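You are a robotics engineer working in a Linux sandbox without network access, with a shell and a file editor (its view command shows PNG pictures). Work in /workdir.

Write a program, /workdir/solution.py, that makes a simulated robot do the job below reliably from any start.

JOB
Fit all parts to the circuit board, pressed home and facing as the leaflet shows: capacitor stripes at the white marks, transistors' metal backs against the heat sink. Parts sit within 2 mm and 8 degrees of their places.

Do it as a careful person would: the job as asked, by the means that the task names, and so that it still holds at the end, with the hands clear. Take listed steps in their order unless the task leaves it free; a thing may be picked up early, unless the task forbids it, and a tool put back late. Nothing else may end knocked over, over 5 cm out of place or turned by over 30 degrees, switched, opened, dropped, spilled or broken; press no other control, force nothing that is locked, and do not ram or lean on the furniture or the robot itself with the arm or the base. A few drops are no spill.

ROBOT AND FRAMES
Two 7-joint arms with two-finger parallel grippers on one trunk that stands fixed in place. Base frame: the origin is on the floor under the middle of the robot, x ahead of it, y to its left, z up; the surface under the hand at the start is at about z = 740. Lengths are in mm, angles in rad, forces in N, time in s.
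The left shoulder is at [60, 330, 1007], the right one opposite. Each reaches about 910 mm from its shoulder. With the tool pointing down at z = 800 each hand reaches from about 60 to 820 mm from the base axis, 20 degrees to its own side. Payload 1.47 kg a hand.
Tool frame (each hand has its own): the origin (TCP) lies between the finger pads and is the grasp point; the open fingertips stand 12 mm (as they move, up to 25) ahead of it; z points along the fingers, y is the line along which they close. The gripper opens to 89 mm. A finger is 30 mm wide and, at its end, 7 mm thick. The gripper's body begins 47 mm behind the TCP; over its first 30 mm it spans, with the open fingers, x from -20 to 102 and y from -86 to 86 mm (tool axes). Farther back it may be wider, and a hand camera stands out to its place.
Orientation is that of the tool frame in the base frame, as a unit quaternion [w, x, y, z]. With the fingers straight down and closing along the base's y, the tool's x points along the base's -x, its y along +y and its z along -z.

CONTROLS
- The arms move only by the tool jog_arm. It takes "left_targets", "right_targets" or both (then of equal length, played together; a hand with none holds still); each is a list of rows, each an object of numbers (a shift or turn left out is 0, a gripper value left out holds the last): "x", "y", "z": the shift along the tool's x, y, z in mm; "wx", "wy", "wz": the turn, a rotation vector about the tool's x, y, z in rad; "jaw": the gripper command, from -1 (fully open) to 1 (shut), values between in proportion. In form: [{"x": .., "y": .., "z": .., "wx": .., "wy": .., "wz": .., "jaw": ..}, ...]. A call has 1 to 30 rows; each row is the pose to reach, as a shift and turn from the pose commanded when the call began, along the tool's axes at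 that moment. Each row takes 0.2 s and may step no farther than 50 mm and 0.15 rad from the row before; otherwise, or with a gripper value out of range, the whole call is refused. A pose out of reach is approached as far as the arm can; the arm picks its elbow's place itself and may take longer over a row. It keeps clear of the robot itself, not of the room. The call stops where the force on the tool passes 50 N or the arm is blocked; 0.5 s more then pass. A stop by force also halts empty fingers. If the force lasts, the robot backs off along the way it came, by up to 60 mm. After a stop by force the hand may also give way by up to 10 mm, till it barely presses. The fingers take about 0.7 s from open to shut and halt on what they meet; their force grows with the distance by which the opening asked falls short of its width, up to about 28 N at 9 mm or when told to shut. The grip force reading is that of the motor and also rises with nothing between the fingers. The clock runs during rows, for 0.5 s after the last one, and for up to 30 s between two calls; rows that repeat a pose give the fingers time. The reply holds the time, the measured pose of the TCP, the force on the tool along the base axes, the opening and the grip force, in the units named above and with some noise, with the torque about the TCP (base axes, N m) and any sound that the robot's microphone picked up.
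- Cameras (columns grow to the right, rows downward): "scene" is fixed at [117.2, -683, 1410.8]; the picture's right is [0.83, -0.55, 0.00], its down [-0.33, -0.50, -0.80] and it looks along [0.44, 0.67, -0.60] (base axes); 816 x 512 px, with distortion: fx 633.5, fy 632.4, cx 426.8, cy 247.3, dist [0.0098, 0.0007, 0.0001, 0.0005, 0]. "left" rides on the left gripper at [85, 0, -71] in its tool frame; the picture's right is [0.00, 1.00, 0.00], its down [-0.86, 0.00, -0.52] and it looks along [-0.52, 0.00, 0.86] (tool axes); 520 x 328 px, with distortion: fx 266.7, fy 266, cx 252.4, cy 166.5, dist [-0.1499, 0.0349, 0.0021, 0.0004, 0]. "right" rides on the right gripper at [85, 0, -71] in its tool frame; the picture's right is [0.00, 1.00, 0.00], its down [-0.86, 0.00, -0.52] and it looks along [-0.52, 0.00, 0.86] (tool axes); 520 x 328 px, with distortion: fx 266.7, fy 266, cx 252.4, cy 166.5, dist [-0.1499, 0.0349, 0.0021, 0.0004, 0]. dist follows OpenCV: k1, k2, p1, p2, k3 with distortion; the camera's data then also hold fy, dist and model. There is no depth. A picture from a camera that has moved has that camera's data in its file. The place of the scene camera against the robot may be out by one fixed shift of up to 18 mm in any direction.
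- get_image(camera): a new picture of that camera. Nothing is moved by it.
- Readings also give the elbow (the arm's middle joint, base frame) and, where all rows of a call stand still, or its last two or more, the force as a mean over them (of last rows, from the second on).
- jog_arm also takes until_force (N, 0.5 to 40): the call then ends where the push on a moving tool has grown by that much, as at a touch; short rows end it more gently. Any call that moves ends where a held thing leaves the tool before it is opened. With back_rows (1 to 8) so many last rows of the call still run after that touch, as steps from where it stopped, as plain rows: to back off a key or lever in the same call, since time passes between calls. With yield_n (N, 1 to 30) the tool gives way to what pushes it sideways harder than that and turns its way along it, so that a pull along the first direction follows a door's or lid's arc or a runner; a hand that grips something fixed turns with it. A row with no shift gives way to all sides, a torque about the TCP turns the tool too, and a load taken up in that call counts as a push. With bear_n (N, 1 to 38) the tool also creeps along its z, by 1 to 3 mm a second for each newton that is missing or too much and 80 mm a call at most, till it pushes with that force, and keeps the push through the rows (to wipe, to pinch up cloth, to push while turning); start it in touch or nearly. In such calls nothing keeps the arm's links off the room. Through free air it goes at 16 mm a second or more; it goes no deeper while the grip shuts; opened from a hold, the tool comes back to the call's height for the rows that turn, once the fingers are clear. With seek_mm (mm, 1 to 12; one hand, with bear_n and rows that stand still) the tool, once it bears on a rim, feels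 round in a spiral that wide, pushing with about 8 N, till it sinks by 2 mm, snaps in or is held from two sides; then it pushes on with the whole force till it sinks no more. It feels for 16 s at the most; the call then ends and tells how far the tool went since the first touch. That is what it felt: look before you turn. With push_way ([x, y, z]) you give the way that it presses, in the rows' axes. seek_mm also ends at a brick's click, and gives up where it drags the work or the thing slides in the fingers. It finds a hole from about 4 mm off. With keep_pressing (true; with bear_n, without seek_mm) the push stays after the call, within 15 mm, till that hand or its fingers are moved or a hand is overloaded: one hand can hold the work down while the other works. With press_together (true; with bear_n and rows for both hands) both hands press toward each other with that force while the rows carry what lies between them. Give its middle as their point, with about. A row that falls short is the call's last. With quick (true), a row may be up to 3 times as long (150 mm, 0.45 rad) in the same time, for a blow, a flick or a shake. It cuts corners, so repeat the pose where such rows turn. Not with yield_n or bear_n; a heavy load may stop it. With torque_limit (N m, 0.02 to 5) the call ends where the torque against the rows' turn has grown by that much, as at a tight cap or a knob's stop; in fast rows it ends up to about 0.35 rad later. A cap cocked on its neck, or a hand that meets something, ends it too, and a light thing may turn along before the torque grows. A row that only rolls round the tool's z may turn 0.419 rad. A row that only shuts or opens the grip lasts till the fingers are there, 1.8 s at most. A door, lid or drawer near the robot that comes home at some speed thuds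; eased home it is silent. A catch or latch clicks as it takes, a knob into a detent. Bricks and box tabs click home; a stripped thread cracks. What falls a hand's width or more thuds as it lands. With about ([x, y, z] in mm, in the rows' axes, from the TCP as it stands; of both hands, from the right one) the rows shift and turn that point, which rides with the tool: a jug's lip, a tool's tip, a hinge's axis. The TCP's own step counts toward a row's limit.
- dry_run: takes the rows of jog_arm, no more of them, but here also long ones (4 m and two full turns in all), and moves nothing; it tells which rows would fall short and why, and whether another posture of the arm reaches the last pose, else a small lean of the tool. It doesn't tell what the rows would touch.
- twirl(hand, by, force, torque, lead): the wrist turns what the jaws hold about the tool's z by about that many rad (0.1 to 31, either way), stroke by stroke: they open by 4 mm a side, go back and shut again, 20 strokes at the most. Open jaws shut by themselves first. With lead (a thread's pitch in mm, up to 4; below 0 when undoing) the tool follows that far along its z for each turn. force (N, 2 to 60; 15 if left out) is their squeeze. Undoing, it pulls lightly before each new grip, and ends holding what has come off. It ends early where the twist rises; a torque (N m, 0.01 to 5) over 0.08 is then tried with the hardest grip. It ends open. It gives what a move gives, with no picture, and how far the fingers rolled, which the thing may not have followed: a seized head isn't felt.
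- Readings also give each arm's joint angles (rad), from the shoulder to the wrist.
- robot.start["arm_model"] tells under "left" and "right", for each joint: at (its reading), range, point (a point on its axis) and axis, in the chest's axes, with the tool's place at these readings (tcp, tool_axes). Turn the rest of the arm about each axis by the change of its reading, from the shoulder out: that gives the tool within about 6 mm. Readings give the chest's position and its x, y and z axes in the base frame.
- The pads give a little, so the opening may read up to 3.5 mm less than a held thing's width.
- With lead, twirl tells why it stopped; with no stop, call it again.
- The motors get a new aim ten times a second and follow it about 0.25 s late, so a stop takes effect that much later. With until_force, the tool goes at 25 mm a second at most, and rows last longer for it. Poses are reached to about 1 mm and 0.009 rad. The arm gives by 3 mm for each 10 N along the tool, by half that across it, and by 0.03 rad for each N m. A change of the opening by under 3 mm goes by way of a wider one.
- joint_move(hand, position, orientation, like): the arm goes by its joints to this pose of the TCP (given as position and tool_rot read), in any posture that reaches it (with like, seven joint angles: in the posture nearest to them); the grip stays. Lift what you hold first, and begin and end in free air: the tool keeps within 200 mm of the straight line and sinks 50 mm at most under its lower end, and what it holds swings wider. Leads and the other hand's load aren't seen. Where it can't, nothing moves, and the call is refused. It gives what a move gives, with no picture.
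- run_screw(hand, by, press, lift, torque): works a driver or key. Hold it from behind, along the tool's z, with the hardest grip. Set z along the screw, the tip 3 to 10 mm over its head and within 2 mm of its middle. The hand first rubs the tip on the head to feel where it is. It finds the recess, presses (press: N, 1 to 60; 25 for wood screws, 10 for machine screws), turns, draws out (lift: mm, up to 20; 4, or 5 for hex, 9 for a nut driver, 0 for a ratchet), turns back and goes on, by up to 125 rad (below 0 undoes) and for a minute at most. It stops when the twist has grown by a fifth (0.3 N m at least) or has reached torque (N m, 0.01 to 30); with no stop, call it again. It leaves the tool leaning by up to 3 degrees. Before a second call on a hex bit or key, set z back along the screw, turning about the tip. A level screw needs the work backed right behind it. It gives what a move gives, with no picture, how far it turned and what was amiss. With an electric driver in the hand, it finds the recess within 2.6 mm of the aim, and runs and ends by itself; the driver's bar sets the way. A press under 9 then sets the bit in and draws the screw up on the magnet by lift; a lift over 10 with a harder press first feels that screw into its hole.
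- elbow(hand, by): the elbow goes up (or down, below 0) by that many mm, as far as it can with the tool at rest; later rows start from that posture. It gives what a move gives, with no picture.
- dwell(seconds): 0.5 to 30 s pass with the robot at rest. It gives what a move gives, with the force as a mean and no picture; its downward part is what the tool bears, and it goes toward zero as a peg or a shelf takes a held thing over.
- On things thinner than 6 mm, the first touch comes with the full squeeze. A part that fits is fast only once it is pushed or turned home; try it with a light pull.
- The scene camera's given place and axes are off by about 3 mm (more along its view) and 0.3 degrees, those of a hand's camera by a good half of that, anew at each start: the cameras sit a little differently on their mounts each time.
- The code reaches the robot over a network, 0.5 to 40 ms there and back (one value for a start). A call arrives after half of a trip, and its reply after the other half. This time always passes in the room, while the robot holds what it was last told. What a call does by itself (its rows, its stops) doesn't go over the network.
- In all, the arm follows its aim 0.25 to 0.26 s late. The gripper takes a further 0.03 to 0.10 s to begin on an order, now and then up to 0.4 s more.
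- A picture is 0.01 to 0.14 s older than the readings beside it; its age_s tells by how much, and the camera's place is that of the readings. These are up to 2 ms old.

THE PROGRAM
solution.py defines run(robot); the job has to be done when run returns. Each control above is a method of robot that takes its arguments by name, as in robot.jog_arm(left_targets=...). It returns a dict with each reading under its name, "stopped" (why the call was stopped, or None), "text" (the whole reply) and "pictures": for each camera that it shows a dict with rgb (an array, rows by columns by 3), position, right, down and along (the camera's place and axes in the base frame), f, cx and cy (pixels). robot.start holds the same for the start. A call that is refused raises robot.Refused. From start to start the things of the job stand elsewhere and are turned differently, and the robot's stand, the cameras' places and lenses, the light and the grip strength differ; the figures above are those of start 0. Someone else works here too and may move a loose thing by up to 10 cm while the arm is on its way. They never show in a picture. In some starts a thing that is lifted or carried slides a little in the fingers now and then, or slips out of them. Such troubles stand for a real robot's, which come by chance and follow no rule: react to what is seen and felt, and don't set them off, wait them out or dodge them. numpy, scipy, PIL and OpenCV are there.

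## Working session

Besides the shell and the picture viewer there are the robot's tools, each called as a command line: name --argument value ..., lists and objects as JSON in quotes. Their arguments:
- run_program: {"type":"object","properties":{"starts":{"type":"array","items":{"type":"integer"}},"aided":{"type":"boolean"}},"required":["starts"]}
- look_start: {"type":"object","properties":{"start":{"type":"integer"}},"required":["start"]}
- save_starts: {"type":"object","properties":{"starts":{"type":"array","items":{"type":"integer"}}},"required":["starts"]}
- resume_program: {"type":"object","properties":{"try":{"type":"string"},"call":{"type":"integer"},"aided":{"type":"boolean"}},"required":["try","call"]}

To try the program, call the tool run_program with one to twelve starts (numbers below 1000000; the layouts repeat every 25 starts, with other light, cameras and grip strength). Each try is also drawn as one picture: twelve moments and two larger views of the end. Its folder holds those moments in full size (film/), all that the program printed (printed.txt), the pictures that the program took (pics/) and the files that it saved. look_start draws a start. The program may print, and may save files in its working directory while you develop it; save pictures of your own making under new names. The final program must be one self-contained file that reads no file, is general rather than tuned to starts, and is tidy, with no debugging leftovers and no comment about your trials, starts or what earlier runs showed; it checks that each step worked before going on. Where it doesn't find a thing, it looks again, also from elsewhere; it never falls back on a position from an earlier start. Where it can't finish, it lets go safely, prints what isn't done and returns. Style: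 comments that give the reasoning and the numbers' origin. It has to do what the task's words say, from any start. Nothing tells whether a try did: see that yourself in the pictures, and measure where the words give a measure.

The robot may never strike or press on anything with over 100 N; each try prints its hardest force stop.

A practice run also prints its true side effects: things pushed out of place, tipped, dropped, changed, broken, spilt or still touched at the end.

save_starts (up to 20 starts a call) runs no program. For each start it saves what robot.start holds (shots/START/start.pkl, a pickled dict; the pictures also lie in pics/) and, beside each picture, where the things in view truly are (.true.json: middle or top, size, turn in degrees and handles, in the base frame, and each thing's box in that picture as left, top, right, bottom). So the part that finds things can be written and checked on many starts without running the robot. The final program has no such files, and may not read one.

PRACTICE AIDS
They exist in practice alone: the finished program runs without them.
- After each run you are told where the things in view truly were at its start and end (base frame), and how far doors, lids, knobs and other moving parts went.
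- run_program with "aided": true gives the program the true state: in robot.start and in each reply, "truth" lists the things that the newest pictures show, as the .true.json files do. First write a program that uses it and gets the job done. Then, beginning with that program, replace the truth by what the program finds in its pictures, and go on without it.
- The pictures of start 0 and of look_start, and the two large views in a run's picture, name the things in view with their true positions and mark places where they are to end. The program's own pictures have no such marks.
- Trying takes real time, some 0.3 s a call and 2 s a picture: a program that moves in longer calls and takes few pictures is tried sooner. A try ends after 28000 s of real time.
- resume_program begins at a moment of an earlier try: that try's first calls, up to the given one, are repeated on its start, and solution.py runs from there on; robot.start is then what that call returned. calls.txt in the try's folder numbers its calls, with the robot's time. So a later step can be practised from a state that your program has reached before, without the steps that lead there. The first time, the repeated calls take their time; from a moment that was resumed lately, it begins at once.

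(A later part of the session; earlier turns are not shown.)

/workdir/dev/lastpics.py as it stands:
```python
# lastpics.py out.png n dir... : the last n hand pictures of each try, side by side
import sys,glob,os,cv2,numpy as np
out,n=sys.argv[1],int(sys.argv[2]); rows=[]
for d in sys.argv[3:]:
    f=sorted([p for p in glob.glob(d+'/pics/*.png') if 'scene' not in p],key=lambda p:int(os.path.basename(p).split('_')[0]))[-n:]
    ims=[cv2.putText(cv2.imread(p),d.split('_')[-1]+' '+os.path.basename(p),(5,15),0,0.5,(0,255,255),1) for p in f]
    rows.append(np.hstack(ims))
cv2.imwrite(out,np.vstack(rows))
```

View /tmp/o.png

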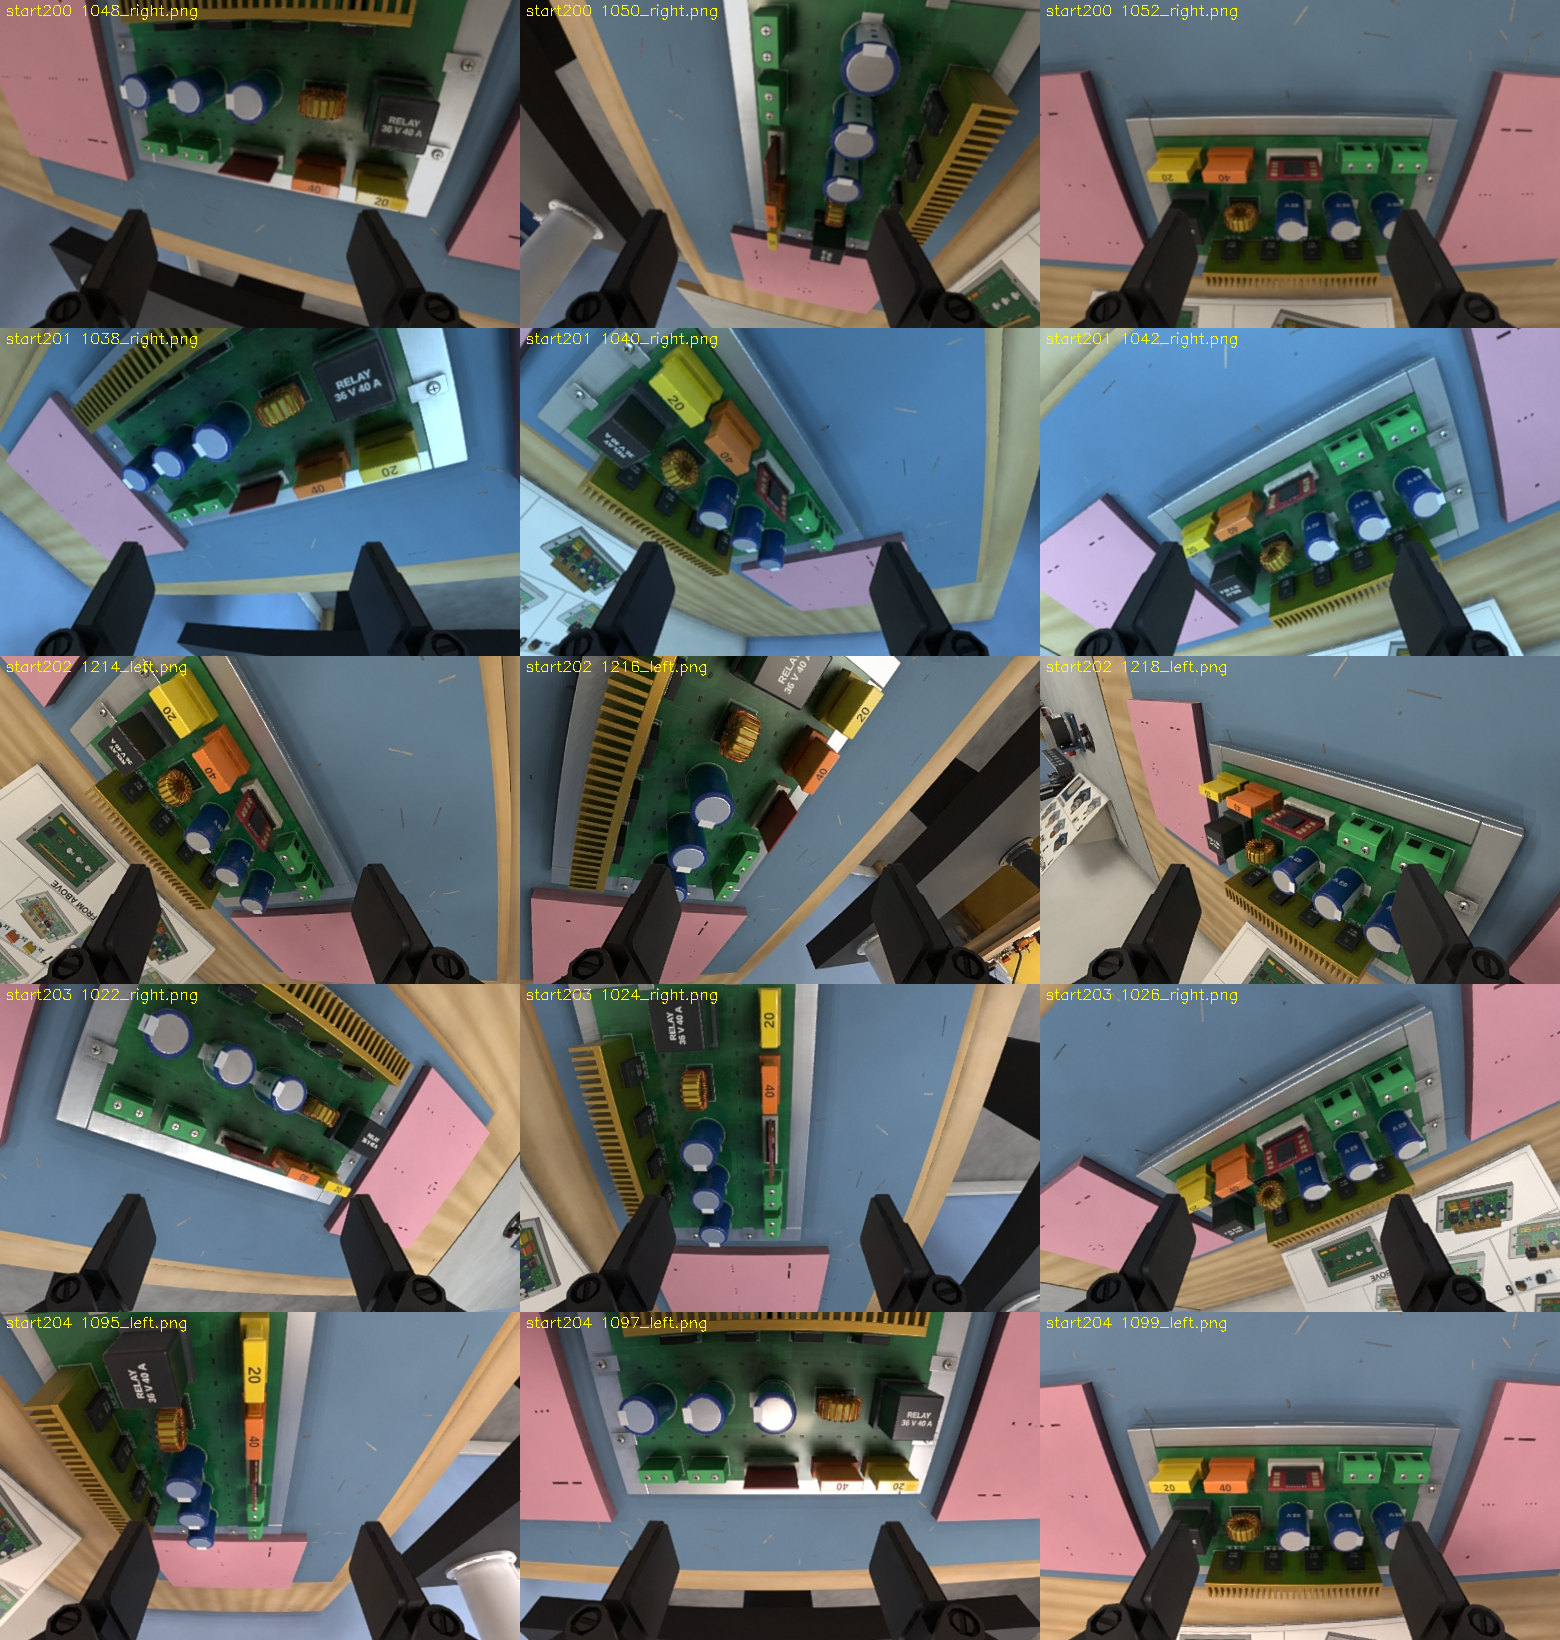

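View /tmp/o2.png

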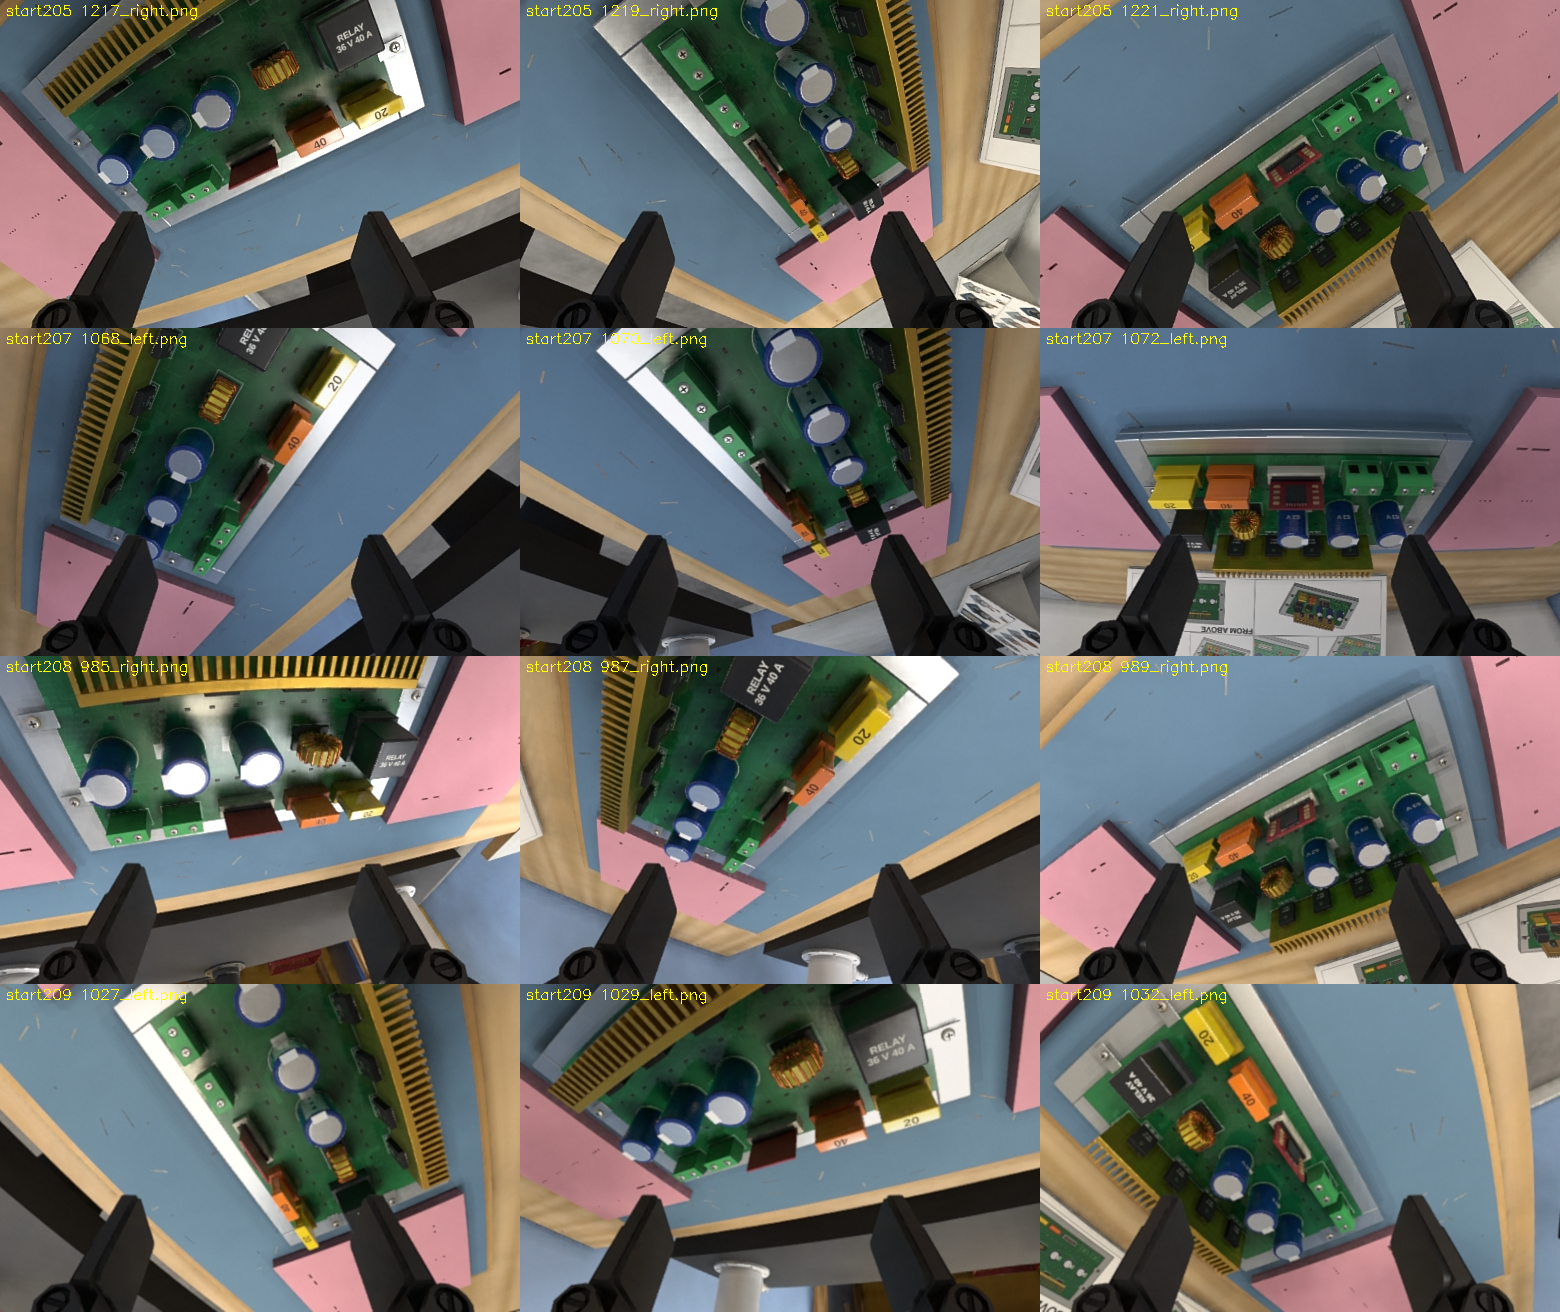

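run_program --starts '[210,211,212,213,214,215,216,217]'

```text
start 210: the program ran to its end; ended at 2196 s after 1306 calls; force stops 0; side effects: none; picture: runs/034_start210/film.png
truly, at the start (base frame, mm): power transistor middle [440.0, 286.0, 771.0], turned -90.0 degrees; power transistor middle [440.0, 238.0, 771.0], turned -90.0 degrees; power transistor middle [440.0, 190.0, 771.0], turned 90.0 degrees; power transistor middle [440.0, 142.0, 771.0], turned -90.0 degrees; heat sink middle [597.0, 185.0, 757.0], turned -94.0 degrees; capacitor middle [599.0, -223.0, 753.0], turned -93.0 degrees; capacitor middle [505.0, -289.0, 776.0], turned 0.0 degrees; capacitor middle [465.0, -433.0, 752.0], turned 103.0 degrees; choke coil middle [606.0, -427.0, 748.0], turned -117.0 degrees; relay middle [627.0, -274.0, 754.0], turned 139.0 degrees; screw terminal middle [463.0, 350.0, 747.0], turned -68.0 degrees; screw terminal middle [373.0, 358.0, 747.0], turned 90.0 degrees; logic card middle [374.0, 146.0, 772.0], turned -90.0 degrees; orange blade fuse middle [312.0, -211.0, 755.0], turned -106.0 degrees; yellow blade fuse middle [318.0, -8.0, 755.0], turned -110.0 degrees; circuit board fixture middle [445.0, -39.0, 766.0], turned -90.0 degrees
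truly, at the end (base frame, mm): power transistor middle [484.0, -21.0, 778.0], turned -90.0 degrees; power transistor middle [484.0, -57.0, 778.0], turned -90.0 degrees; power transistor middle [484.0, 15.0, 778.0], turned -90.0 degrees; heat sink middle [497.0, -39.0, 785.0], turned -90.0 degrees; capacitor middle [443.0, -39.0, 783.0], turned -90.0 degrees; capacitor middle [443.0, 1.0, 783.0], turned -90.0 degrees; capacitor middle [443.0, 41.0, 783.0], turned -90.0 degrees; screw terminal middle [393.0, 9.0, 776.0], turned -90.0 degrees; screw terminal middle [393.0, 45.0, 776.0], turned -90.0 degrees; logic card middle [396.0, -37.0, 788.0], turned -90.0 degrees; orange blade fuse middle [395.0, -83.0, 786.0], turned -90.0 degrees; yellow blade fuse middle [395.0, -122.0, 786.0], turned -90.0 degrees; circuit board fixture middle [445.0, -39.0, 766.0], turned -90.0 degrees

start 211: the program ran to its end; ended at 1715 s after 994 calls; force stops 0; side effects: none; picture: runs/034_start211/film.png
truly, at the start (base frame, mm): power transistor middle [490.0, 336.0, 771.0], turned -90.0 degrees; power transistor middle [490.0, 288.0, 771.0], turned -90.0 degrees; power transistor middle [490.0, 240.0, 771.0], turned 90.0 degrees; power transistor middle [490.0, 192.0, 771.0], turned -90.0 degrees; heat sink middle [642.0, 222.0, 758.0], turned 80.0 degrees; capacitor middle [550.0, -203.0, 776.0], turned -78.0 degrees; capacitor middle [638.0, -290.0, 760.0], turned -21.0 degrees; capacitor middle [656.0, -336.0, 759.0], turned 65.0 degrees; choke coil middle [361.0, -274.0, 759.0], turned 144.0 degrees; relay middle [676.0, -287.0, 754.0], turned -136.0 degrees; screw terminal middle [336.0, 64.0, 758.0], turned -111.0 degrees; screw terminal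 middle [356.0, 342.0, 758.0], turned 83.0 degrees; logic card middle [424.0, 196.0, 772.0], turned -90.0 degrees; orange blade fuse middle [612.0, -167.0, 755.0], turned -100.0 degrees; yellow blade fuse middle [357.0, -115.0, 755.0], turned 145.0 degrees; circuit board fixture middle [495.0, 11.0, 766.0], turned -90.0 degrees
truly, at the end (base frame, mm): power transistor middle [534.0, -43.0, 778.0], turned -90.0 degrees; power transistor middle [534.0, -7.0, 778.0], turned -90.0 degrees; power transistor middle [534.0, 65.0, 778.0], turned -90.0 degrees; power transistor middle [534.0, 29.0, 778.0], turned -90.0 degrees; heat sink middle [547.0, 11.0, 785.0], turned -90.0 degrees; capacitor middle [493.0, 11.0, 783.0], turned -90.0 degrees; capacitor middle [493.0, 51.0, 783.0], turned -90.0 degrees; capacitor middle [493.0, 91.0, 783.0], turned -90.0 degrees; choke coil middle [493.0, -29.0, 781.0], turned 90.0 degrees; relay middle [493.0, -71.0, 788.0], turned -90.0 degrees; screw terminal middle [443.0, 95.0, 776.0], turned -90.0 degrees; screw terminal middle [443.0, 59.0, 776.0], turned -90.0 degrees; logic card middle [445.0, 13.0, 788.0], turned -90.0 degrees; orange blade fuse middle [445.0, -33.0, 786.0], turned 90.0 degrees; yellow blade fuse middle [445.0, -72.0, 786.0], turned 90.0 degrees

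start 212: the program ran to its end; ended at 1905 s after 1074 calls; force stops 1, the hardest at 50 N; side effects: none; picture: runs/034_start212/film.png
truly, at the start (base frame, mm): power transistor middle [590.0, 336.0, 771.0], turned -90.0 degrees; power transistor middle [590.0, 288.0, 771.0], turned -90.0 degrees; power transistor middle [590.0, 240.0, 771.0], turned 90.0 degrees; power transistor middle [590.0, 192.0, 771.0], turned -90.0 degrees; heat sink middle [744.0, 319.0, 758.0], turned -108.0 degrees; capacitor middle [765.0, -181.0, 752.0], turned -35.0 degrees; capacitor middle [761.0, -263.0, 753.0], turned -81.0 degrees; capacitor middle [689.0, -382.0, 752.0], turned -14.0 degrees; choke coil middle [739.0, 10.0, 754.0], turned 113.0 degrees; relay middle [464.0, -223.0, 769.0], turned 72.0 degrees; screw terminal middle [535.0, 385.0, 747.0], turned 166.0 degrees; screw terminal middle [472.0, 90.0, 758.0], turned 151.0 degrees; logic card middle [524.0, 196.0, 772.0], turned -90.0 degrees; orange blade fuse middle [531.0, -375.0, 744.0], turned -4.0 degrees; yellow blade fuse middle [635.0, -376.0, 744.0], turned -173.0 degrees; controller job board middle [560.0, 11.0, 751.0], turned -90.0 degrees
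truly, at the end (base frame, mm): power transistor middle [632.0, 30.0, 778.0], turned -91.0 degrees; power transistor middle [630.0, -42.0, 778.0], turned -91.0 degrees; power transistor middle [631.0, -6.0, 778.0], turned -91.0 degrees; power transistor middle [633.0, 66.0, 778.0], turned -91.0 degrees; heat sink middle [645.0, 12.0, 785.0], turned -91.0 degrees; capacitor middle [592.0, 53.0, 783.0], turned -91.0 degrees; capacitor middle [593.0, 93.0, 783.0], turned -91.0 degrees; capacitor middle [591.0, 13.0, 783.0], turned -91.0 degrees; choke coil middle [590.0, -27.0, 781.0], turned -91.0 degrees; relay middle [589.0, -69.0, 788.0], turned -91.0 degrees; screw terminal middle [543.0, 98.0, 776.0], turned -91.0 degrees; screw terminal middle [542.0, 62.0, 776.0], turned -91.0 degrees; logic card middle [542.0, 16.0, 788.0], turned -91.0 degrees; orange blade fuse middle [542.0, -30.0, 786.0], turned 89.0 degrees; yellow blade fuse middle [541.0, -69.0, 786.0], turned 89.0 degrees

start 213: the program ran to its end; ended at 2654 s after 1541 calls; force stops 0; side effects: none; picture: runs/034_start213/film.png
truly, at the start (base frame, mm): power transistor middle [590.0, 336.0, 771.0], turned -90.0 degrees; power transistor middle [590.0, 288.0, 771.0], turned -90.0 degrees; power transistor middle [590.0, 240.0, 771.0], turned 90.0 degrees; power transistor middle [590.0, 192.0, 771.0], turned -90.0 degrees; heat sink middle [742.0, 232.0, 757.0], turned 91.0 degrees; capacitor middle [655.0, -179.0, 776.0], turned -90.0 degrees; capacitor middle [705.0, -176.0, 763.0], turned 166.0 degrees; capacitor middle [666.0, -390.0, 752.0], turned -166.0 degrees; choke coil middle [445.0, -310.0, 759.0], turned 86.0 degrees; relay middle [559.0, -397.0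, 754.0], turned 69.0 degrees; screw terminal middle [554.0, 393.0, 753.0], turned 20.0 degrees; screw terminal middle [450.0, 344.0, 758.0], turned 173.0 degrees; logic card middle [524.0, 196.0, 772.0], turned -90.0 degrees; orange blade fuse middle [739.0, -132.0, 751.0], turned 97.0 degrees; yellow blade fuse middle [452.0, -56.0, 755.0], turned -165.0 degrees; circuit board fixture middle [595.0, 11.0, 766.0], turned -90.0 degrees
truly, at the end (base frame, mm): power transistor middle [634.0, 29.0, 779.0], turned -90.0 degrees; power transistor middle [634.0, -7.0, 778.0], turned -90.0 degrees; power transistor middle [634.0, -43.0, 778.0], turned -90.0 degrees; power transistor middle [634.0, 65.0, 778.0], turned -90.0 degrees; heat sink middle [648.0, 11.0, 785.0], turned -90.0 degrees; capacitor middle [594.0, 51.0, 783.0], turned -90.0 degrees; capacitor middle [594.0, 91.0, 783.0], turned -90.0 degrees; capacitor middle [594.0, 11.0, 783.0], turned -90.0 degrees; choke coil middle [594.0, -29.0, 781.0], turned -90.0 degrees; relay middle [594.0, -71.0, 788.0], turned -90.0 degrees; screw terminal middle [544.0, 95.0, 776.0], turned -90.0 degrees; screw terminal middle [544.0, 59.0, 776.0], turned -90.0 degrees; logic card middle [545.0, 13.0, 788.0], turned -90.0 degrees; orange blade fuse middle [546.0, -33.0, 786.0], turned 90.0 degrees; yellow blade fuse middle [546.0, -71.0, 786.0], turned -90.0 degrees

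start 214: the program ran to its end; ended at 1658 s after 967 calls; force stops 0; side effects: none; picture: runs/034_start214/film.png
truly, at the start (base frame, mm): power transistor middle [540.0, 236.0, 771.0], turned -90.0 degrees; power transistor middle [540.0, 188.0, 771.0], turned -90.0 degrees; power transistor middle [540.0, 140.0, 771.0], turned 90.0 degrees; power transistor middle [540.0, 92.0, 771.0], turned -90.0 degrees; heat sink middle [697.0, 149.0, 751.0], turned -90.0 degrees; capacitor middle [658.0, -288.0, 763.0], turned 17.0 degrees; capacitor middle [605.0, -339.0, 776.0], turned 0.0 degrees; capacitor middle [607.0, -508.0, 753.0], turned 125.0 degrees; choke coil middle [690.0, -406.0, 754.0], turned 132.0 degrees; relay middle [385.0, -207.0, 768.0], turned 33.0 degrees; screw terminal middle [362.0, 25.0, 758.0], turned 128.0 degrees; screw terminal middle [401.0, -105.0, 758.0], turned -102.0 degrees; logic card middle [474.0, 96.0, 772.0], turned -90.0 degrees; orange blade fuse middle [394.0, -381.0, 755.0], turned 23.0 degrees; yellow blade fuse middle [657.0, -188.0, 755.0], turned 44.0 degrees; circuit board fixture middle [545.0, -89.0, 766.0], turned -90.0 degrees
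truly, at the end (base frame, mm): power transistor middle [584.0, -143.0, 778.0], turned -90.0 degrees; power transistor middle [584.0, -107.0, 778.0], turned -90.0 degrees; power transistor middle [584.0, -71.0, 778.0], turned -90.0 degrees; power transistor middle [584.0, -35.0, 778.0], turned -90.0 degrees; heat sink middle [597.0, -89.0, 785.0], turned -90.0 degrees; capacitor middle [543.0, -9.0, 783.0], turned -90.0 degrees; capacitor middle [543.0, -89.0, 783.0], turned -90.0 degrees; capacitor middle [543.0, -49.0, 783.0], turned -90.0 degrees; choke coil middle [543.0, -129.0, 781.0], turned -90.0 degrees; relay middle [543.0, -171.0, 788.0], turned -89.0 degrees; screw terminal middle [493.0, -41.0, 776.0], turned -90.0 degrees; screw terminal middle [493.0, -5.0, 776.0], turned -90.0 degrees; logic card middle [495.0, -87.0, 788.0], turned -90.0 degrees; orange blade fuse middle [495.0, -133.0, 786.0], turned -90.0 degrees; yellow blade fuse middle [495.0, -172.0, 786.0], turned -90.0 degrees

start 215: the program ran to its end; ended at 2356 s after 1386 calls; force stops 0; side effects: none; picture: runs/034_start215/film.png
truly, at the start (base frame, mm): power transistor middle [540.0, 286.0, 771.0], turned -90.0 degrees; power transistor middle [540.0, 238.0, 771.0], turned -90.0 degrees; power transistor middle [540.0, 190.0, 771.0], turned 90.0 degrees; power transistor middle [540.0, 142.0, 771.0], turned -90.0 degrees; heat sink middle [610.0, 211.0, 778.0], turned -90.0 degrees; capacitor middle [693.0, -263.0, 752.0], turned -90.0 degrees; capacitor middle [670.0, -333.0, 770.0], turned -158.0 degrees; capacitor middle [673.0, -366.0, 768.0], turned 177.0 degrees; choke coil middle [393.0, -6.0, 759.0], turned 71.0 degrees; relay middle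 [373.0, -301.0, 768.0], turned -15.0 degrees; screw terminal middle [391.0, 302.0, 758.0], turned 126.0 degrees; screw terminal middle [713.0, 185.0, 747.0], turned -71.0 degrees; logic card middle [474.0, 146.0, 772.0], turned -90.0 degrees; orange blade fuse middle [584.0, -421.0, 744.0], turned 85.0 degrees; yellow blade fuse middle [433.0, -9.0, 755.0], turned -148.0 degrees; circuit board fixture middle [545.0, -39.0, 766.0], turned -90.0 degrees
truly, at the end (base frame, mm): power transistor middle [584.0, -93.0, 778.0], turned -90.0 degrees; power transistor middle [584.0, -57.0, 778.0], turned -90.0 degrees; power transistor middle [584.0, 15.0, 778.0], turned -90.0 degrees; power transistor middle [584.0, -21.0, 778.0], turned -90.0 degrees; heat sink middle [597.0, -39.0, 785.0], turned -90.0 degrees; capacitor middle [543.0, -39.0, 783.0], turned -90.0 degrees; capacitor middle [543.0, 1.0, 783.0], turned -90.0 degrees; capacitor middle [543.0, 41.0, 783.0], turned -90.0 degrees; choke coil middle [543.0, -79.0, 781.0], turned 90.0 degrees; relay middle [543.0, -121.0, 788.0], turned -89.0 degrees; screw terminal middle [493.0, 9.0, 776.0], turned -90.0 degrees; screw terminal middle [493.0, 45.0, 776.0], turned -90.0 degrees; logic card middle [495.0, -37.0, 788.0], turned -90.0 degrees; orange blade fuse middle [495.0, -83.0, 786.0], turned 90.0 degrees; yellow blade fuse middle [495.0, -122.0, 786.0], turned 90.0 degrees

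start 216: the program ran to its end; ended at 1774 s after 1048 calls; force stops 0; side effects: none; picture: runs/034_start216/film.png
truly, at the start (base frame, mm): power transistor middle [540.0, 386.0, 771.0], turned -90.0 degrees; power transistor middle [540.0, 338.0, 771.0], turned -90.0 degrees; power transistor middle [540.0, 290.0, 771.0], turned 90.0 degrees; power transistor middle [540.0, 242.0, 771.0], turned -90.0 degrees; heat sink middle [610.0, 311.0, 778.0], turned -90.0 degrees; capacitor middle [671.0, -59.0, 764.0], turned 168.0 degrees; capacitor middle [706.0, -172.0, 752.0], turned 164.0 degrees; capacitor middle [733.0, -226.0, 753.0], turned -177.0 degrees; choke coil middle [447.0, -15.0, 759.0], turned 128.0 degrees; relay middle [576.0, -360.0, 754.0], turned 175.0 degrees; screw terminal middle [387.0, 257.0, 758.0], turned -66.0 degrees; screw terminal middle [696.0, 120.0, 747.0], turned -105.0 degrees; logic card middle [474.0, 246.0, 772.0], turned -90.0 degrees; orange blade fuse middle [380.0, -237.0, 755.0], turned -21.0 degrees; yellow blade fuse middle [362.0, 91.0, 755.0], turned -8.0 degrees; circuit board fixture middle [545.0, 61.0, 766.0], turned -90.0 degrees
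truly, at the end (base frame, mm): power transistor middle [584.0, 43.0, 778.0], turned -90.0 degrees; power transistor middle [584.0, 7.0, 778.0], turned -90.0 degrees; power transistor middle [584.0, 79.0, 778.0], turned -90.0 degrees; power transistor middle [584.0, 115.0, 778.0], turned -90.0 degrees; heat sink middle [597.0, 61.0, 785.0], turned -90.0 degrees; capacitor middle [543.0, 141.0, 783.0], turned -90.0 degrees; capacitor middle [543.0, 101.0, 783.0], turned -90.0 degrees; capacitor middle [543.0, 61.0, 783.0], turned -90.0 degrees; choke coil middle [543.0, 21.0, 781.0], turned 90.0 degrees; relay middle [543.0, -21.0, 788.0], turned -90.0 degrees; screw terminal middle [493.0, 145.0, 776.0], turned -90.0 degrees; screw terminal middle [493.0, 109.0, 776.0], turned -90.0 degrees; logic card middle [495.0, 63.0, 788.0], turned -90.0 degrees; orange blade fuse middle [495.0, 17.0, 786.0], turned -90.0 degrees; yellow blade fuse middle [495.0, -22.0, 786.0], turned -90.0 degrees

start 217: the program ran to its end; ended at 2647 s after 1509 calls; force stops 0; side effects: pcb card on the floor; picture: runs/034_start217/film.png
truly, at the start (base frame, mm): power transistor middle [540.0, 286.0, 771.0], turned -90.0 degrees; power transistor middle [540.0, 238.0, 771.0], turned -90.0 degrees; power transistor middle [540.0, 190.0, 771.0], turned 90.0 degrees; power transistor middle [540.0, 142.0, 771.0], turned -90.0 degrees; heat sink middle [610.0, 211.0, 778.0], turned -90.0 degrees; capacitor middle [605.0, -229.0, 776.0], turned -90.0 degrees; capacitor middle [714.0, -306.0, 759.0], turned -108.0 degrees; capacitor middle [650.0, -456.0, 753.0], turned -144.0 degrees; choke coil middle [397.0, -353.0, 759.0], turned 146.0 degrees; relay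 middle [661.0, -233.0, 768.0], turned 2.0 degrees; screw terminal middle [384.0, 70.0, 758.0], turned -31.0 degrees; screw terminal middle [379.0, 171.0, 758.0], turned -13.0 degrees; logic card middle [474.0, 146.0, 772.0], turned -90.0 degrees; orange blade fuse middle [703.0, -364.0, 744.0], turned -3.0 degrees; yellow blade fuse middle [365.0, -152.0, 755.0], turned -52.0 degrees; circuit board fixture middle [545.0, -39.0, 766.0], turned -90.0 degrees
truly, at the end (base frame, mm): power transistor middle [582.0, -93.0, 778.0], turned -91.0 degrees; power transistor middle [583.0, -57.0, 778.0], turned -91.0 degrees; power transistor middle [583.0, 15.0, 778.0], turned -91.0 degrees; power transistor middle [583.0, -21.0, 778.0], turned -91.0 degrees; heat sink middle [596.0, -39.0, 785.0], turned -91.0 degrees; capacitor middle [543.0, 42.0, 783.0], turned -91.0 degrees; capacitor middle [543.0, 2.0, 783.0], turned -91.0 degrees; capacitor middle [542.0, -38.0, 783.0], turned -91.0 degrees; choke coil middle [542.0, -78.0, 781.0], turned 89.0 degrees; relay middle [541.0, -120.0, 788.0], turned -91.0 degrees; screw terminal middle [493.0, 10.0, 776.0], turned -91.0 degrees; screw terminal middle [493.0, 47.0, 776.0], turned -91.0 degrees; logic card middle [89.0, 340.0, 3.0], turned 75.0 degrees; orange blade fuse middle [494.0, -82.0, 786.0], turned -91.0 degrees; yellow blade fuse middle [493.0, -121.0, 786.0], turned 89.0 degrees
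Not fitted: the logic card at [-50.   2.] mm from the board's middle; it was not found.
```

```bash
cd /workdir; for s in 210 211 212 213 214 215 216 217; do echo "== $s $(cat runs/034_start$s/printed.txt)"; done; python3 dev/lastpics.py /tmp/o.png 3 runs/034_start21[023]; cat src/m5*.py
```

```text
== 210 
== 211 
== 212 
== 213 
== 214 
== 215 
== 216 
== 217 Not fitted: the logic card at [-50.   2.] mm from the board's middle; it was not found.


# ---------------------------------------------------------------- hands and arms

OPEN = 89.0  # the widest opening, from the task
CAMERA = np.array([85.0, 0, -71])  # its place and view in the tool frame, from the task
CAMERA_VIEW = unit([-0.5165, 0, 0.8563])
PAD_HALF = 15.5  # half a finger's width
GIVE = 0.3  # by so much the opening reads less than what is held
FINGER_BOXES = 8  # so many of the hand's boxes are fingers and their links


def tip(width):
    """How far the fingertips stand ahead of the TCP: they swing on links 55 mm long."""
    return np.sqrt(55.0 ** 2 - (35.5 - (OPEN - np.minimum(width, OPEN)) / 2) ** 2) - 30


def hand_boxes(width, opened=None):
    """The hand in its tool frame; with opened, all that the fingers sweep between the two."""
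    inner, outer, end = width / 2, (opened or width) / 2, tip(width)
    back = tip(opened or width) - 41
    fingers = [box((-x, x), (s * a, s * b), z, FINGER) for x, a, b, z in (
        (PAD_HALF, inner, outer + 6.5, (back, end)),  # pad
        (8.5, inner + 6.5, outer + 14, (back, end - 8)),  # rib
        (14, inner, outer + 32, (back - 13, end - 41)),  # knuckle
        (14, 0, max(57, outer + 45), (-70, back - 13))) for s in (1, -1)]
    return np.array(fingers + [
        box((-26, 34), (-54, 54), (-80, -42)), box((-38, 40), (-54, 54), (-155, -70)),  # body
        box((-58, -30), (-25, 25), (-122, -80)),  # plug
        box((72, 113), (-16, 16), (-100, -62), FINGER), box((30, 95), (-8, 8), (-145, -88), FINGER),  # camera
        box((-46, 46), (-46, 46), (-300, -150))])  # wrist


def downward_turns(leans, step):
    """Tool rotations that lean from straight down by these degrees to eight sides, each rolled all round."""
    tilts = [rad(a) * compass(t) for a in leans for t in (rad(np.arange(0, 360, 45)) if a else [0])]
    return (turn(tilts)[:, None] @ turn(rad(np.arange(0, 360, step))[:, None] * Z) @ DOWN).reshape(-1, 3, 3)


def limb(a, b, radius):
    """Boxes round the stretches from a to b."""
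    T = pose(facing(b - a, Z + 0.01 * X), (a + b) / 2)
    T[:, 3, :2], T[:, 3, 2], T[:, 3, 3] = radius, norm(b - a, axis=1) / 2 + 0.7 * radius, UNKNOWN
    return T


class Arm:
    """One arm: its kinematics, what it holds and its ways of moving."""

    def __init__(self, cell, side):
        self.cell, self.side = cell, side
        self.sign = 1 if side == "left" else -1
        self.other = None
        self.held = None  # the part in the fingers
        self.grip = None  # its pose in the tool frame
        self.held_width = 0.0  # the opening read when it was taken
        self.jolted = False  # whether it has met anything since
        self.parked = False
        self.balance = np.zeros(3)  # its camera's colour cast
        self.model = cell.robot.start["arm_model"][side]
        self.zero, self.range = np.array(self.model["at"]), np.array(self.model["range"])
        self.set_frames(shift((0, 0, TABLE_HEIGHT - TABLE)), np.eye(4))

    def set_frames(self, base, mount):
        """base: the board's pose in this arm's readings; mount: the camera's true pose against its given one."""
        self.base, self.mount = base, mount
        start, m = self.cell.robot.start, self.model
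        chest = inv(base) @ pose(np.array(start["chest axes"]).T, start["chest position"])
        self.points = apply(chest, m["point"])
        self.axes = unit(np.array(m["axis"]) @ chest[:3, :3].T)
        K = np.cross(np.eye(3), self.axes[:, None])
        self.rodrigues = np.stack([np.broadcast_to(np.eye(3), K.shape), K, K @ K], 1).reshape(7, 3, 9)
        self.tool_at_zero = chest @ pose(Rotation.from_matrix(np.array(m["tool_axes"]).T).as_matrix(), m["tcp"])
        self.shoulder = self.points[1]

    def reading(self, name):
        return self.cell.readings[f"{self.side}_{name}"]

    @property
    def tool(self):
        w, *xyz = self.reading("tool_rot")
        return inv(self.base) @ pose(Rotation.from_quat([*xyz, w]).as_matrix(), self.reading("position"))

    @property
    def width(self):
        return self.reading("gripper_width")

    @property
    def pull(self):
        return -self.reading("force")[2]

    @property
    def joints(self):
        return np.array(self.reading("joint angles"))

    def forward(self, q):
        """Tool poses, and the joints' points and axes, for a stack of joint angles."""
        d = (q - self.zero).T
        turns = (np.stack([np.ones_like(d), np.sin(d), 1 - np.cos(d)], -1) @ self.rodrigues).reshape(7, len(q), 3, 3)
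        for j in range(1, 7):
            turns[j] = turns[j - 1] @ turns[j]
        # A joint's own turn leaves its point and its axis where they are.
        axes, links = ((turns.reshape(7, 3 * len(q), 3) @ v[..., None]).reshape(7, len(q), 3) for v in (
            self.axes, np.diff(self.points, axis=0, append=self.tool_at_zero[None, :3, 3])))
        ends = self.points[0] + np.cumsum(links, 0)
        return pose(turns[6] @ self.tool_at_zero[:3, :3], ends[6]), (ends - links).swapaxes(0, 1), axes.swapaxes(0, 1)

    def solve(self, T, rounds=22):
        """Joint angles for tool poses, elbow up, and how awkward they are (inf: out of reach).

        Damped least squares. The spare freedom keeps the arm in one upright plane, except
        where the upper arm leans back: then it leans straight back, not out toward the wall.
        """
        wrist = apply(T, (0, 0, -250)) - self.shoulder
        q = np.tile([0, 0.2, 0, 1.3, 0, 1.0, 0], (len(T), 1))
        heading = np.arctan2(wrist[:, 1], wrist[:, 0])
        q[:, 0] = heading * self.axes[0, 2]
        cost = np.full(len(T), np.inf)
        live = np.flatnonzero(norm(wrist, axis=1) < 760)
        if not len(live):
            return q, cost
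        goal, a = T[live], q[live]
        now, _, axes = self.forward(a)
        roll = now[:, :3, :3].swapaxes(1, 2) @ goal[:, :3, :3]
        a[:, 6] += (np.arctan2(roll[:, 1, 0] - roll[:, 0, 1], roll[:, 0, 0] + roll[:, 1, 1])
                    * (axes[:, 6] * now[:, :3, 2]).sum(1))
        for k in range(rounds):
            now, points, axes = self.forward(a)
            error = np.c_[(goal - now)[:, :3, 3] / 300,
                          cross(now[:, :3, :3].swapaxes(1, 2), goal[:, :3, :3].swapaxes(1, 2)).sum(1) / 2]
            Jt = np.concatenate([cross(axes, now[:, None, :3, 3] - points) / 300, axes], 2)
            J = Jt.swapaxes(1, 2)
            wish = np.zeros_like(a)
            if k < rounds - 4:
                back = np.clip((0.15 - a[:, 1]) / 0.4, 0, 1) * (heading[live] * self.sign < 0)
                wish[:, 0], wish[:, 2] = -0.6 * back * a[:, 0], -0.6 * (1 - back) * a[:, 2]
            step = wish + (Jt @ np.linalg.solve(J @ Jt + 1e-3 * np.eye(6),
                                                error[..., None] - J @ wish[..., None]))[..., 0]
            a += step * np.minimum(1, 0.6 / (abs(step).max(1, keepdims=True) + 1e-9))
            a[:, :6] = np.clip(a[:, :6], self.range[:6, 0] + 0.1, self.range[:6, 1] - 0.1)
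        a[:, 6] = (a[:, 6] + np.pi) % (2 * np.pi) - np.pi
        # The elbow is all but straight at 0.65, the wrist's axes line up at 0, the roll ends at 3.05.
        good = ((norm(error, axis=1) < 0.004) & (angle(inv(now) @ goal) < 0.1)
                & (a[:, 3] > 0.68) & (a[:, 5] > 0.15) & (abs(a[:, 6]) < 2.92))
        awkward = (3 * np.maximum(0, 0.95 - a[:, 3]) + 4 * np.maximum(0, 0.4 - a[:, 5])
                   + np.maximum(0, abs(a[:, 6]) - 2.5) + 0.5 * np.maximum(0, abs(a[:, 4]) - 1.6)
                   + 2 * np.maximum(0, a[:, 5] - 2.4) + 4 * np.maximum(0, a[:, 3] - 2.7))
        q[live], cost[live] = a, np.where(good, awkward, np.inf)
        return q, cost

    def links(self, q):
        """Boxes round the upper arm, the elbow, the forearm and the wrist's motor."""
        _, p, axes = self.forward(q)
        along = axes[:, 4] * np.sign(((p[:, 4] - p[:, 3]) * axes[:, 4]).sum(1, keepdims=True))
        bend = p[:, 4] - 340 * along
        return np.stack([limb(p[:, 1], p[:, 2], 62), limb(bend, p[:, 4], 50),
                         limb(p[:, 3] - 85 * axes[:, 3], p[:, 3] + 85 * axes[:, 3], 50),
                         limb(p[:, 4] - 35 * axes[:, 5], p[:, 4] + 35 * axes[:, 5], 48)], 1)

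    def load(self):
        """The hand and what it holds, in the tool frame."""
        boxes = hand_boxes(self.width)
        return np.concatenate([boxes, placed(self.grip, self.held.kind.boxes)]) if self.held else boxes

    def body(self, q, T=None, load=None):
        """All boxes of the arm in these postures."""
        T = self.forward(q)[0] if T is None else T
        return np.concatenate([placed(T, self.load() if load is None else load), self.links(q)], 1)

    def body_now(self):
        return self.body(self.joints[None], self.tool[None])[0]

    def resting_room(self):
        """The parked arm's boxes, grown by the 50 mm that the robot wants between its arms."""
        boxes = self.body(self.solve(self.rest_pose()[None])[0], load=hand_boxes(OPEN))[0]
        boxes[:, 3, :3] += 50
        return boxes

    def photograph(self):
        return Picture(self.cell.robot.get_image(camera=self.side)["pictures"][self.side], self)

    def take(self, part, P):
        """Notes that the fingers have shut on a part that is at P."""
        self.held, self.grip, self.held_width, self.jolted = part, inv(self.tool) @ P, self.width, False

    def jog(self, rows, **guards):
        self.parked &= all(set(row) == {"jaw"} for row in rows)
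        reply = self.cell.command("jog_arm", **{f"{self.side}_targets": rows}, **guards)
        self.jolted |= bool(reply["stopped"]) or "bear_n" in guards
        return reply

    def set_width(self, width):
        if width < OPEN or self.width < OPEN - 3:
            self.jog([{"jaw": float(np.clip(1 - 2 * width / OPEN, -1, 1))}])

    def slide(self, T, step=25.0, rest=1, **guards):
        """Goes straight to a pose by steps of so many mm a row; returns why it stopped early, or None."""
        D = inv(self.tool) @ T
        whole = np.r_[D[:3, 3], Rotation.from_matrix(D[:3, :3]).as_rotvec()]
        n = int(np.clip(np.ceil(max(norm(whole[:3]) / step, norm(whole[3:]) / 0.12)), 1, 30 - rest))
        rows = [dict(zip(("x", "y", "z", "wx", "wy", "wz"), map(float, whole * min(1, (k + 1) / n))))
                for k in range(n + rest)]
        return self.jog(rows, **guards)["stopped"]

    def nudge(self, by, **options):
        """Slides by a shift along the board's axes."""
        return self.slide(shift(by) @ self.tool, **options)

    def path_is_free(self, a, b, obstacles, margin):
        """Whether the joints may go evenly from a to b, also by joint_move's own limits."""
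        s = np.linspace(0, 1, 6 + int(8 * abs(a - b).max()))[:, None]
        q = a + s * (b - a)
        T = self.forward(q)[0]
        p = T[:, :3, 3]
        if norm(p - p[0] - s * (p[-1] - p[0]), axis=1).max() > 180 or p[:, 2].min() < p[[0, -1], 2].min() - 40:
            return False
        body = self.body(q, T)
        for boxes in obstacles:  # it keeps the margin, or draws away where an end of the path is nearer
            room = gaps(body, boxes)
            ends = np.where(s[:, 0] < 0.5, room[0], room[-1])
            if (room < np.minimum(margin, ends - 2 + 2 * margin * np.minimum(s, 1 - s)[:, 0])).any():
                return False
        return True

    def way_points(self, T):
        """Where the hand is, T, and poses to go by: at rest, and above, behind and all round these two."""
        ends, hubs = np.array([self.tool, T]), [self.rest_pose(), self.rest_pose(True)]
        if self.held:  # also low over the foam
            hubs += [pose(turn(np.pi * Z) @ DOWN, (-40, self.sign * 220, z)) for z in (90, 140)]
        inward = unit((self.shoulder - ends[:, :3, 3]) * (1, 1, 0))
        aside = shift(RANDOM.normal((-20, 30 * self.sign, 50), 50, (7, 1, 3))) @ ends
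        return np.concatenate([ends, hubs, shift(110 * Z + 60 * inward) @ ends, ends @ shift(-70 * Z), *aside])

    def travel(self, T, margins=(20, 20, 9)):
        """Goes to a pose through free air, by the quickest chain of way points that is clear."""
        stops, obstacles = self.way_points(T), (self.cell.things(), self.cell.unexplored, self.other.body_now())
        q, awkward = self.solve(stops)
        if np.isinf(awkward[1]):
            raise NoWay("a pose is out of reach")
        room = gaps(self.body(q, stops), np.concatenate(obstacles))
        q[0], awkward[0] = self.joints, 0
        awkward[2:][room[2:] < margins[0]] = np.inf
        if self.held:  # a part that slips from high up or near the tray's rim may end on the floor
            x, y, z = stops[:, :3, 3].T
            awkward += np.maximum(0, z - 140) / 30 + np.maximum(0, np.maximum(-100 - x, abs(y) - 280)) / 15
        # A leg takes a second, and another for each rad. Legs are checked only as they are needed.
        times = 1 + abs(q[:, None] - q).max(2) + (awkward[:, None] + awkward) / 2
        clear, at, refusals = set(), 0, 0
        while at != 1:
            onward, way = dijkstra(times, indices=1, return_predecessors=True)[1], [at]
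            while way[-1] not in (1, -9999):
                way.append(onward[way[-1]])
            if way[-1] != 1:
                if len(margins) == 1:
                    raise NoWay("no free way for the arm")
                return self.travel(T, margins[1:])
            for a, b in sorted(set(itertools.pairwise(way)) - clear, key=min):
                if not self.path_is_free(q[a], q[b], obstacles, margins[0]):
                    times[a, b] = times[b, a] = np.inf
                    break
                clear.add((a, b))
            else:
                if self.swing(stops[way[1]], q[way[1]]):
                    at = way[1]
                    continue
                times[at, way[1]] = times[way[1], at] = np.inf
                refusals += 1
                if refusals == 4:
                    raise NoWay("the robot refuses to go there")

    def swing(self, T, q):
        """Goes by the joints to a pose and posture; False if the robot refuses.

        With a load, joint_move takes no turn of much over 2.5 rad, so long ways are cut up.
        """
        way = np.linspace(self.joints, q, 13)
        poses = self.forward(way)[0]
        turning = max(angle(inv(poses[:-1]) @ poses[1:]).sum(), abs(way[-1] - way[0]).max())
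        legs = min(4, int(turning / 2.2) + 1) if self.held else 1
        poses[-1], self.parked = T, False
        for k in range(12 // legs, 13, 12 // legs):
            goal = self.base @ poses[k]
            *xyz, w = Rotation.from_matrix(goal[:3, :3]).as_quat()
            try:
                reply = self.cell.command("joint_move", hand=self.side, position=goal[:3, 3].tolist(),
                                          orientation=[float(c) for c in (w, *xyz)], like=way[k].tolist())
            except NoWay:
                return False
            if reply["stopped"]:
                raise Setback(f"the arm was stopped on its way: {reply['stopped']}")
        return True

    def roll_to(self, angle7):
        """Turns the last joint alone."""
        q = np.r_[self.joints[:6], angle7]
        now, then = self.forward(np.array([self.joints, q]))[0]
        if not self.swing(self.tool @ inv(now) @ then, q):
            raise NoWay("the wrist could not be turned")

    def rest_pose(self, ahead=False):
        """High up beside the arm's own shoulder, or ahead of it; the wrist's roll is in mid-range."""
        place = (400, self.sign * 270, 1020) if ahead else (300, self.sign * 380, 1020)
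        return inv(self.base) @ pose(turn(np.pi * Z) @ DOWN, place)

    def draw_elbow_in(self):
        """Takes the posture that solve() prefers, with the tool where it is."""
        q, cost = self.solve(self.tool[None])
        q[0, 6] = np.clip(self.joints[6] + (q[0, 6] - self.joints[6] + np.pi) % (2 * np.pi) - np.pi, -2.9, 2.9)
        T = self.forward(q)[0][0]
        if norm(T[:3, 3] - self.tool[:3, 3]) < 20:
            self.swing(T, q[0])

    def park(self):
        if not self.parked:
            self.travel(self.rest_pose())
            self.parked = True

    def viewpoints(self, target, distance, leans=(0, 20, 40)):
        """Reachable, free tool poses whose camera looks at target: poses, view directions, joints, costs."""
        R, obstacles = downward_turns(leans, 30), self.cell.obstacles()
        views = R @ CAMERA_VIEW
        T = pose(R, target - distance * views - R @ CAMERA)
        keep = (views[:, 2] < -0.6) & (gaps(placed(T, hand_boxes(OPEN)), obstacles) > 22)
        T, views = T[keep], views[keep]
        q, cost = self.solve(T)
        keep = np.isfinite(cost) & (gaps(self.links(q), obstacles) > 25)
        return T[keep], views[keep], q[keep], (cost + np.arccos(np.clip(-T[:, 2, 2], -1, 1)))[keep]

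    def photograph_from(self, poses, q):
        """Pictures from these poses, always going on to the nearest one; unreachable ones are left out."""
        todo, pictures = list(range(len(poses))), []
        if todo:
            self.other.park()
            self.set_width(OPEN)
        while todo:
            k = min(todo, key=lambda k: abs(q[k] - self.joints).max())
            todo.remove(k)
            try:
                self.travel(poses[k])
            except Setback:
                continue
            pictures.append(self.photograph())
        return pictures
```

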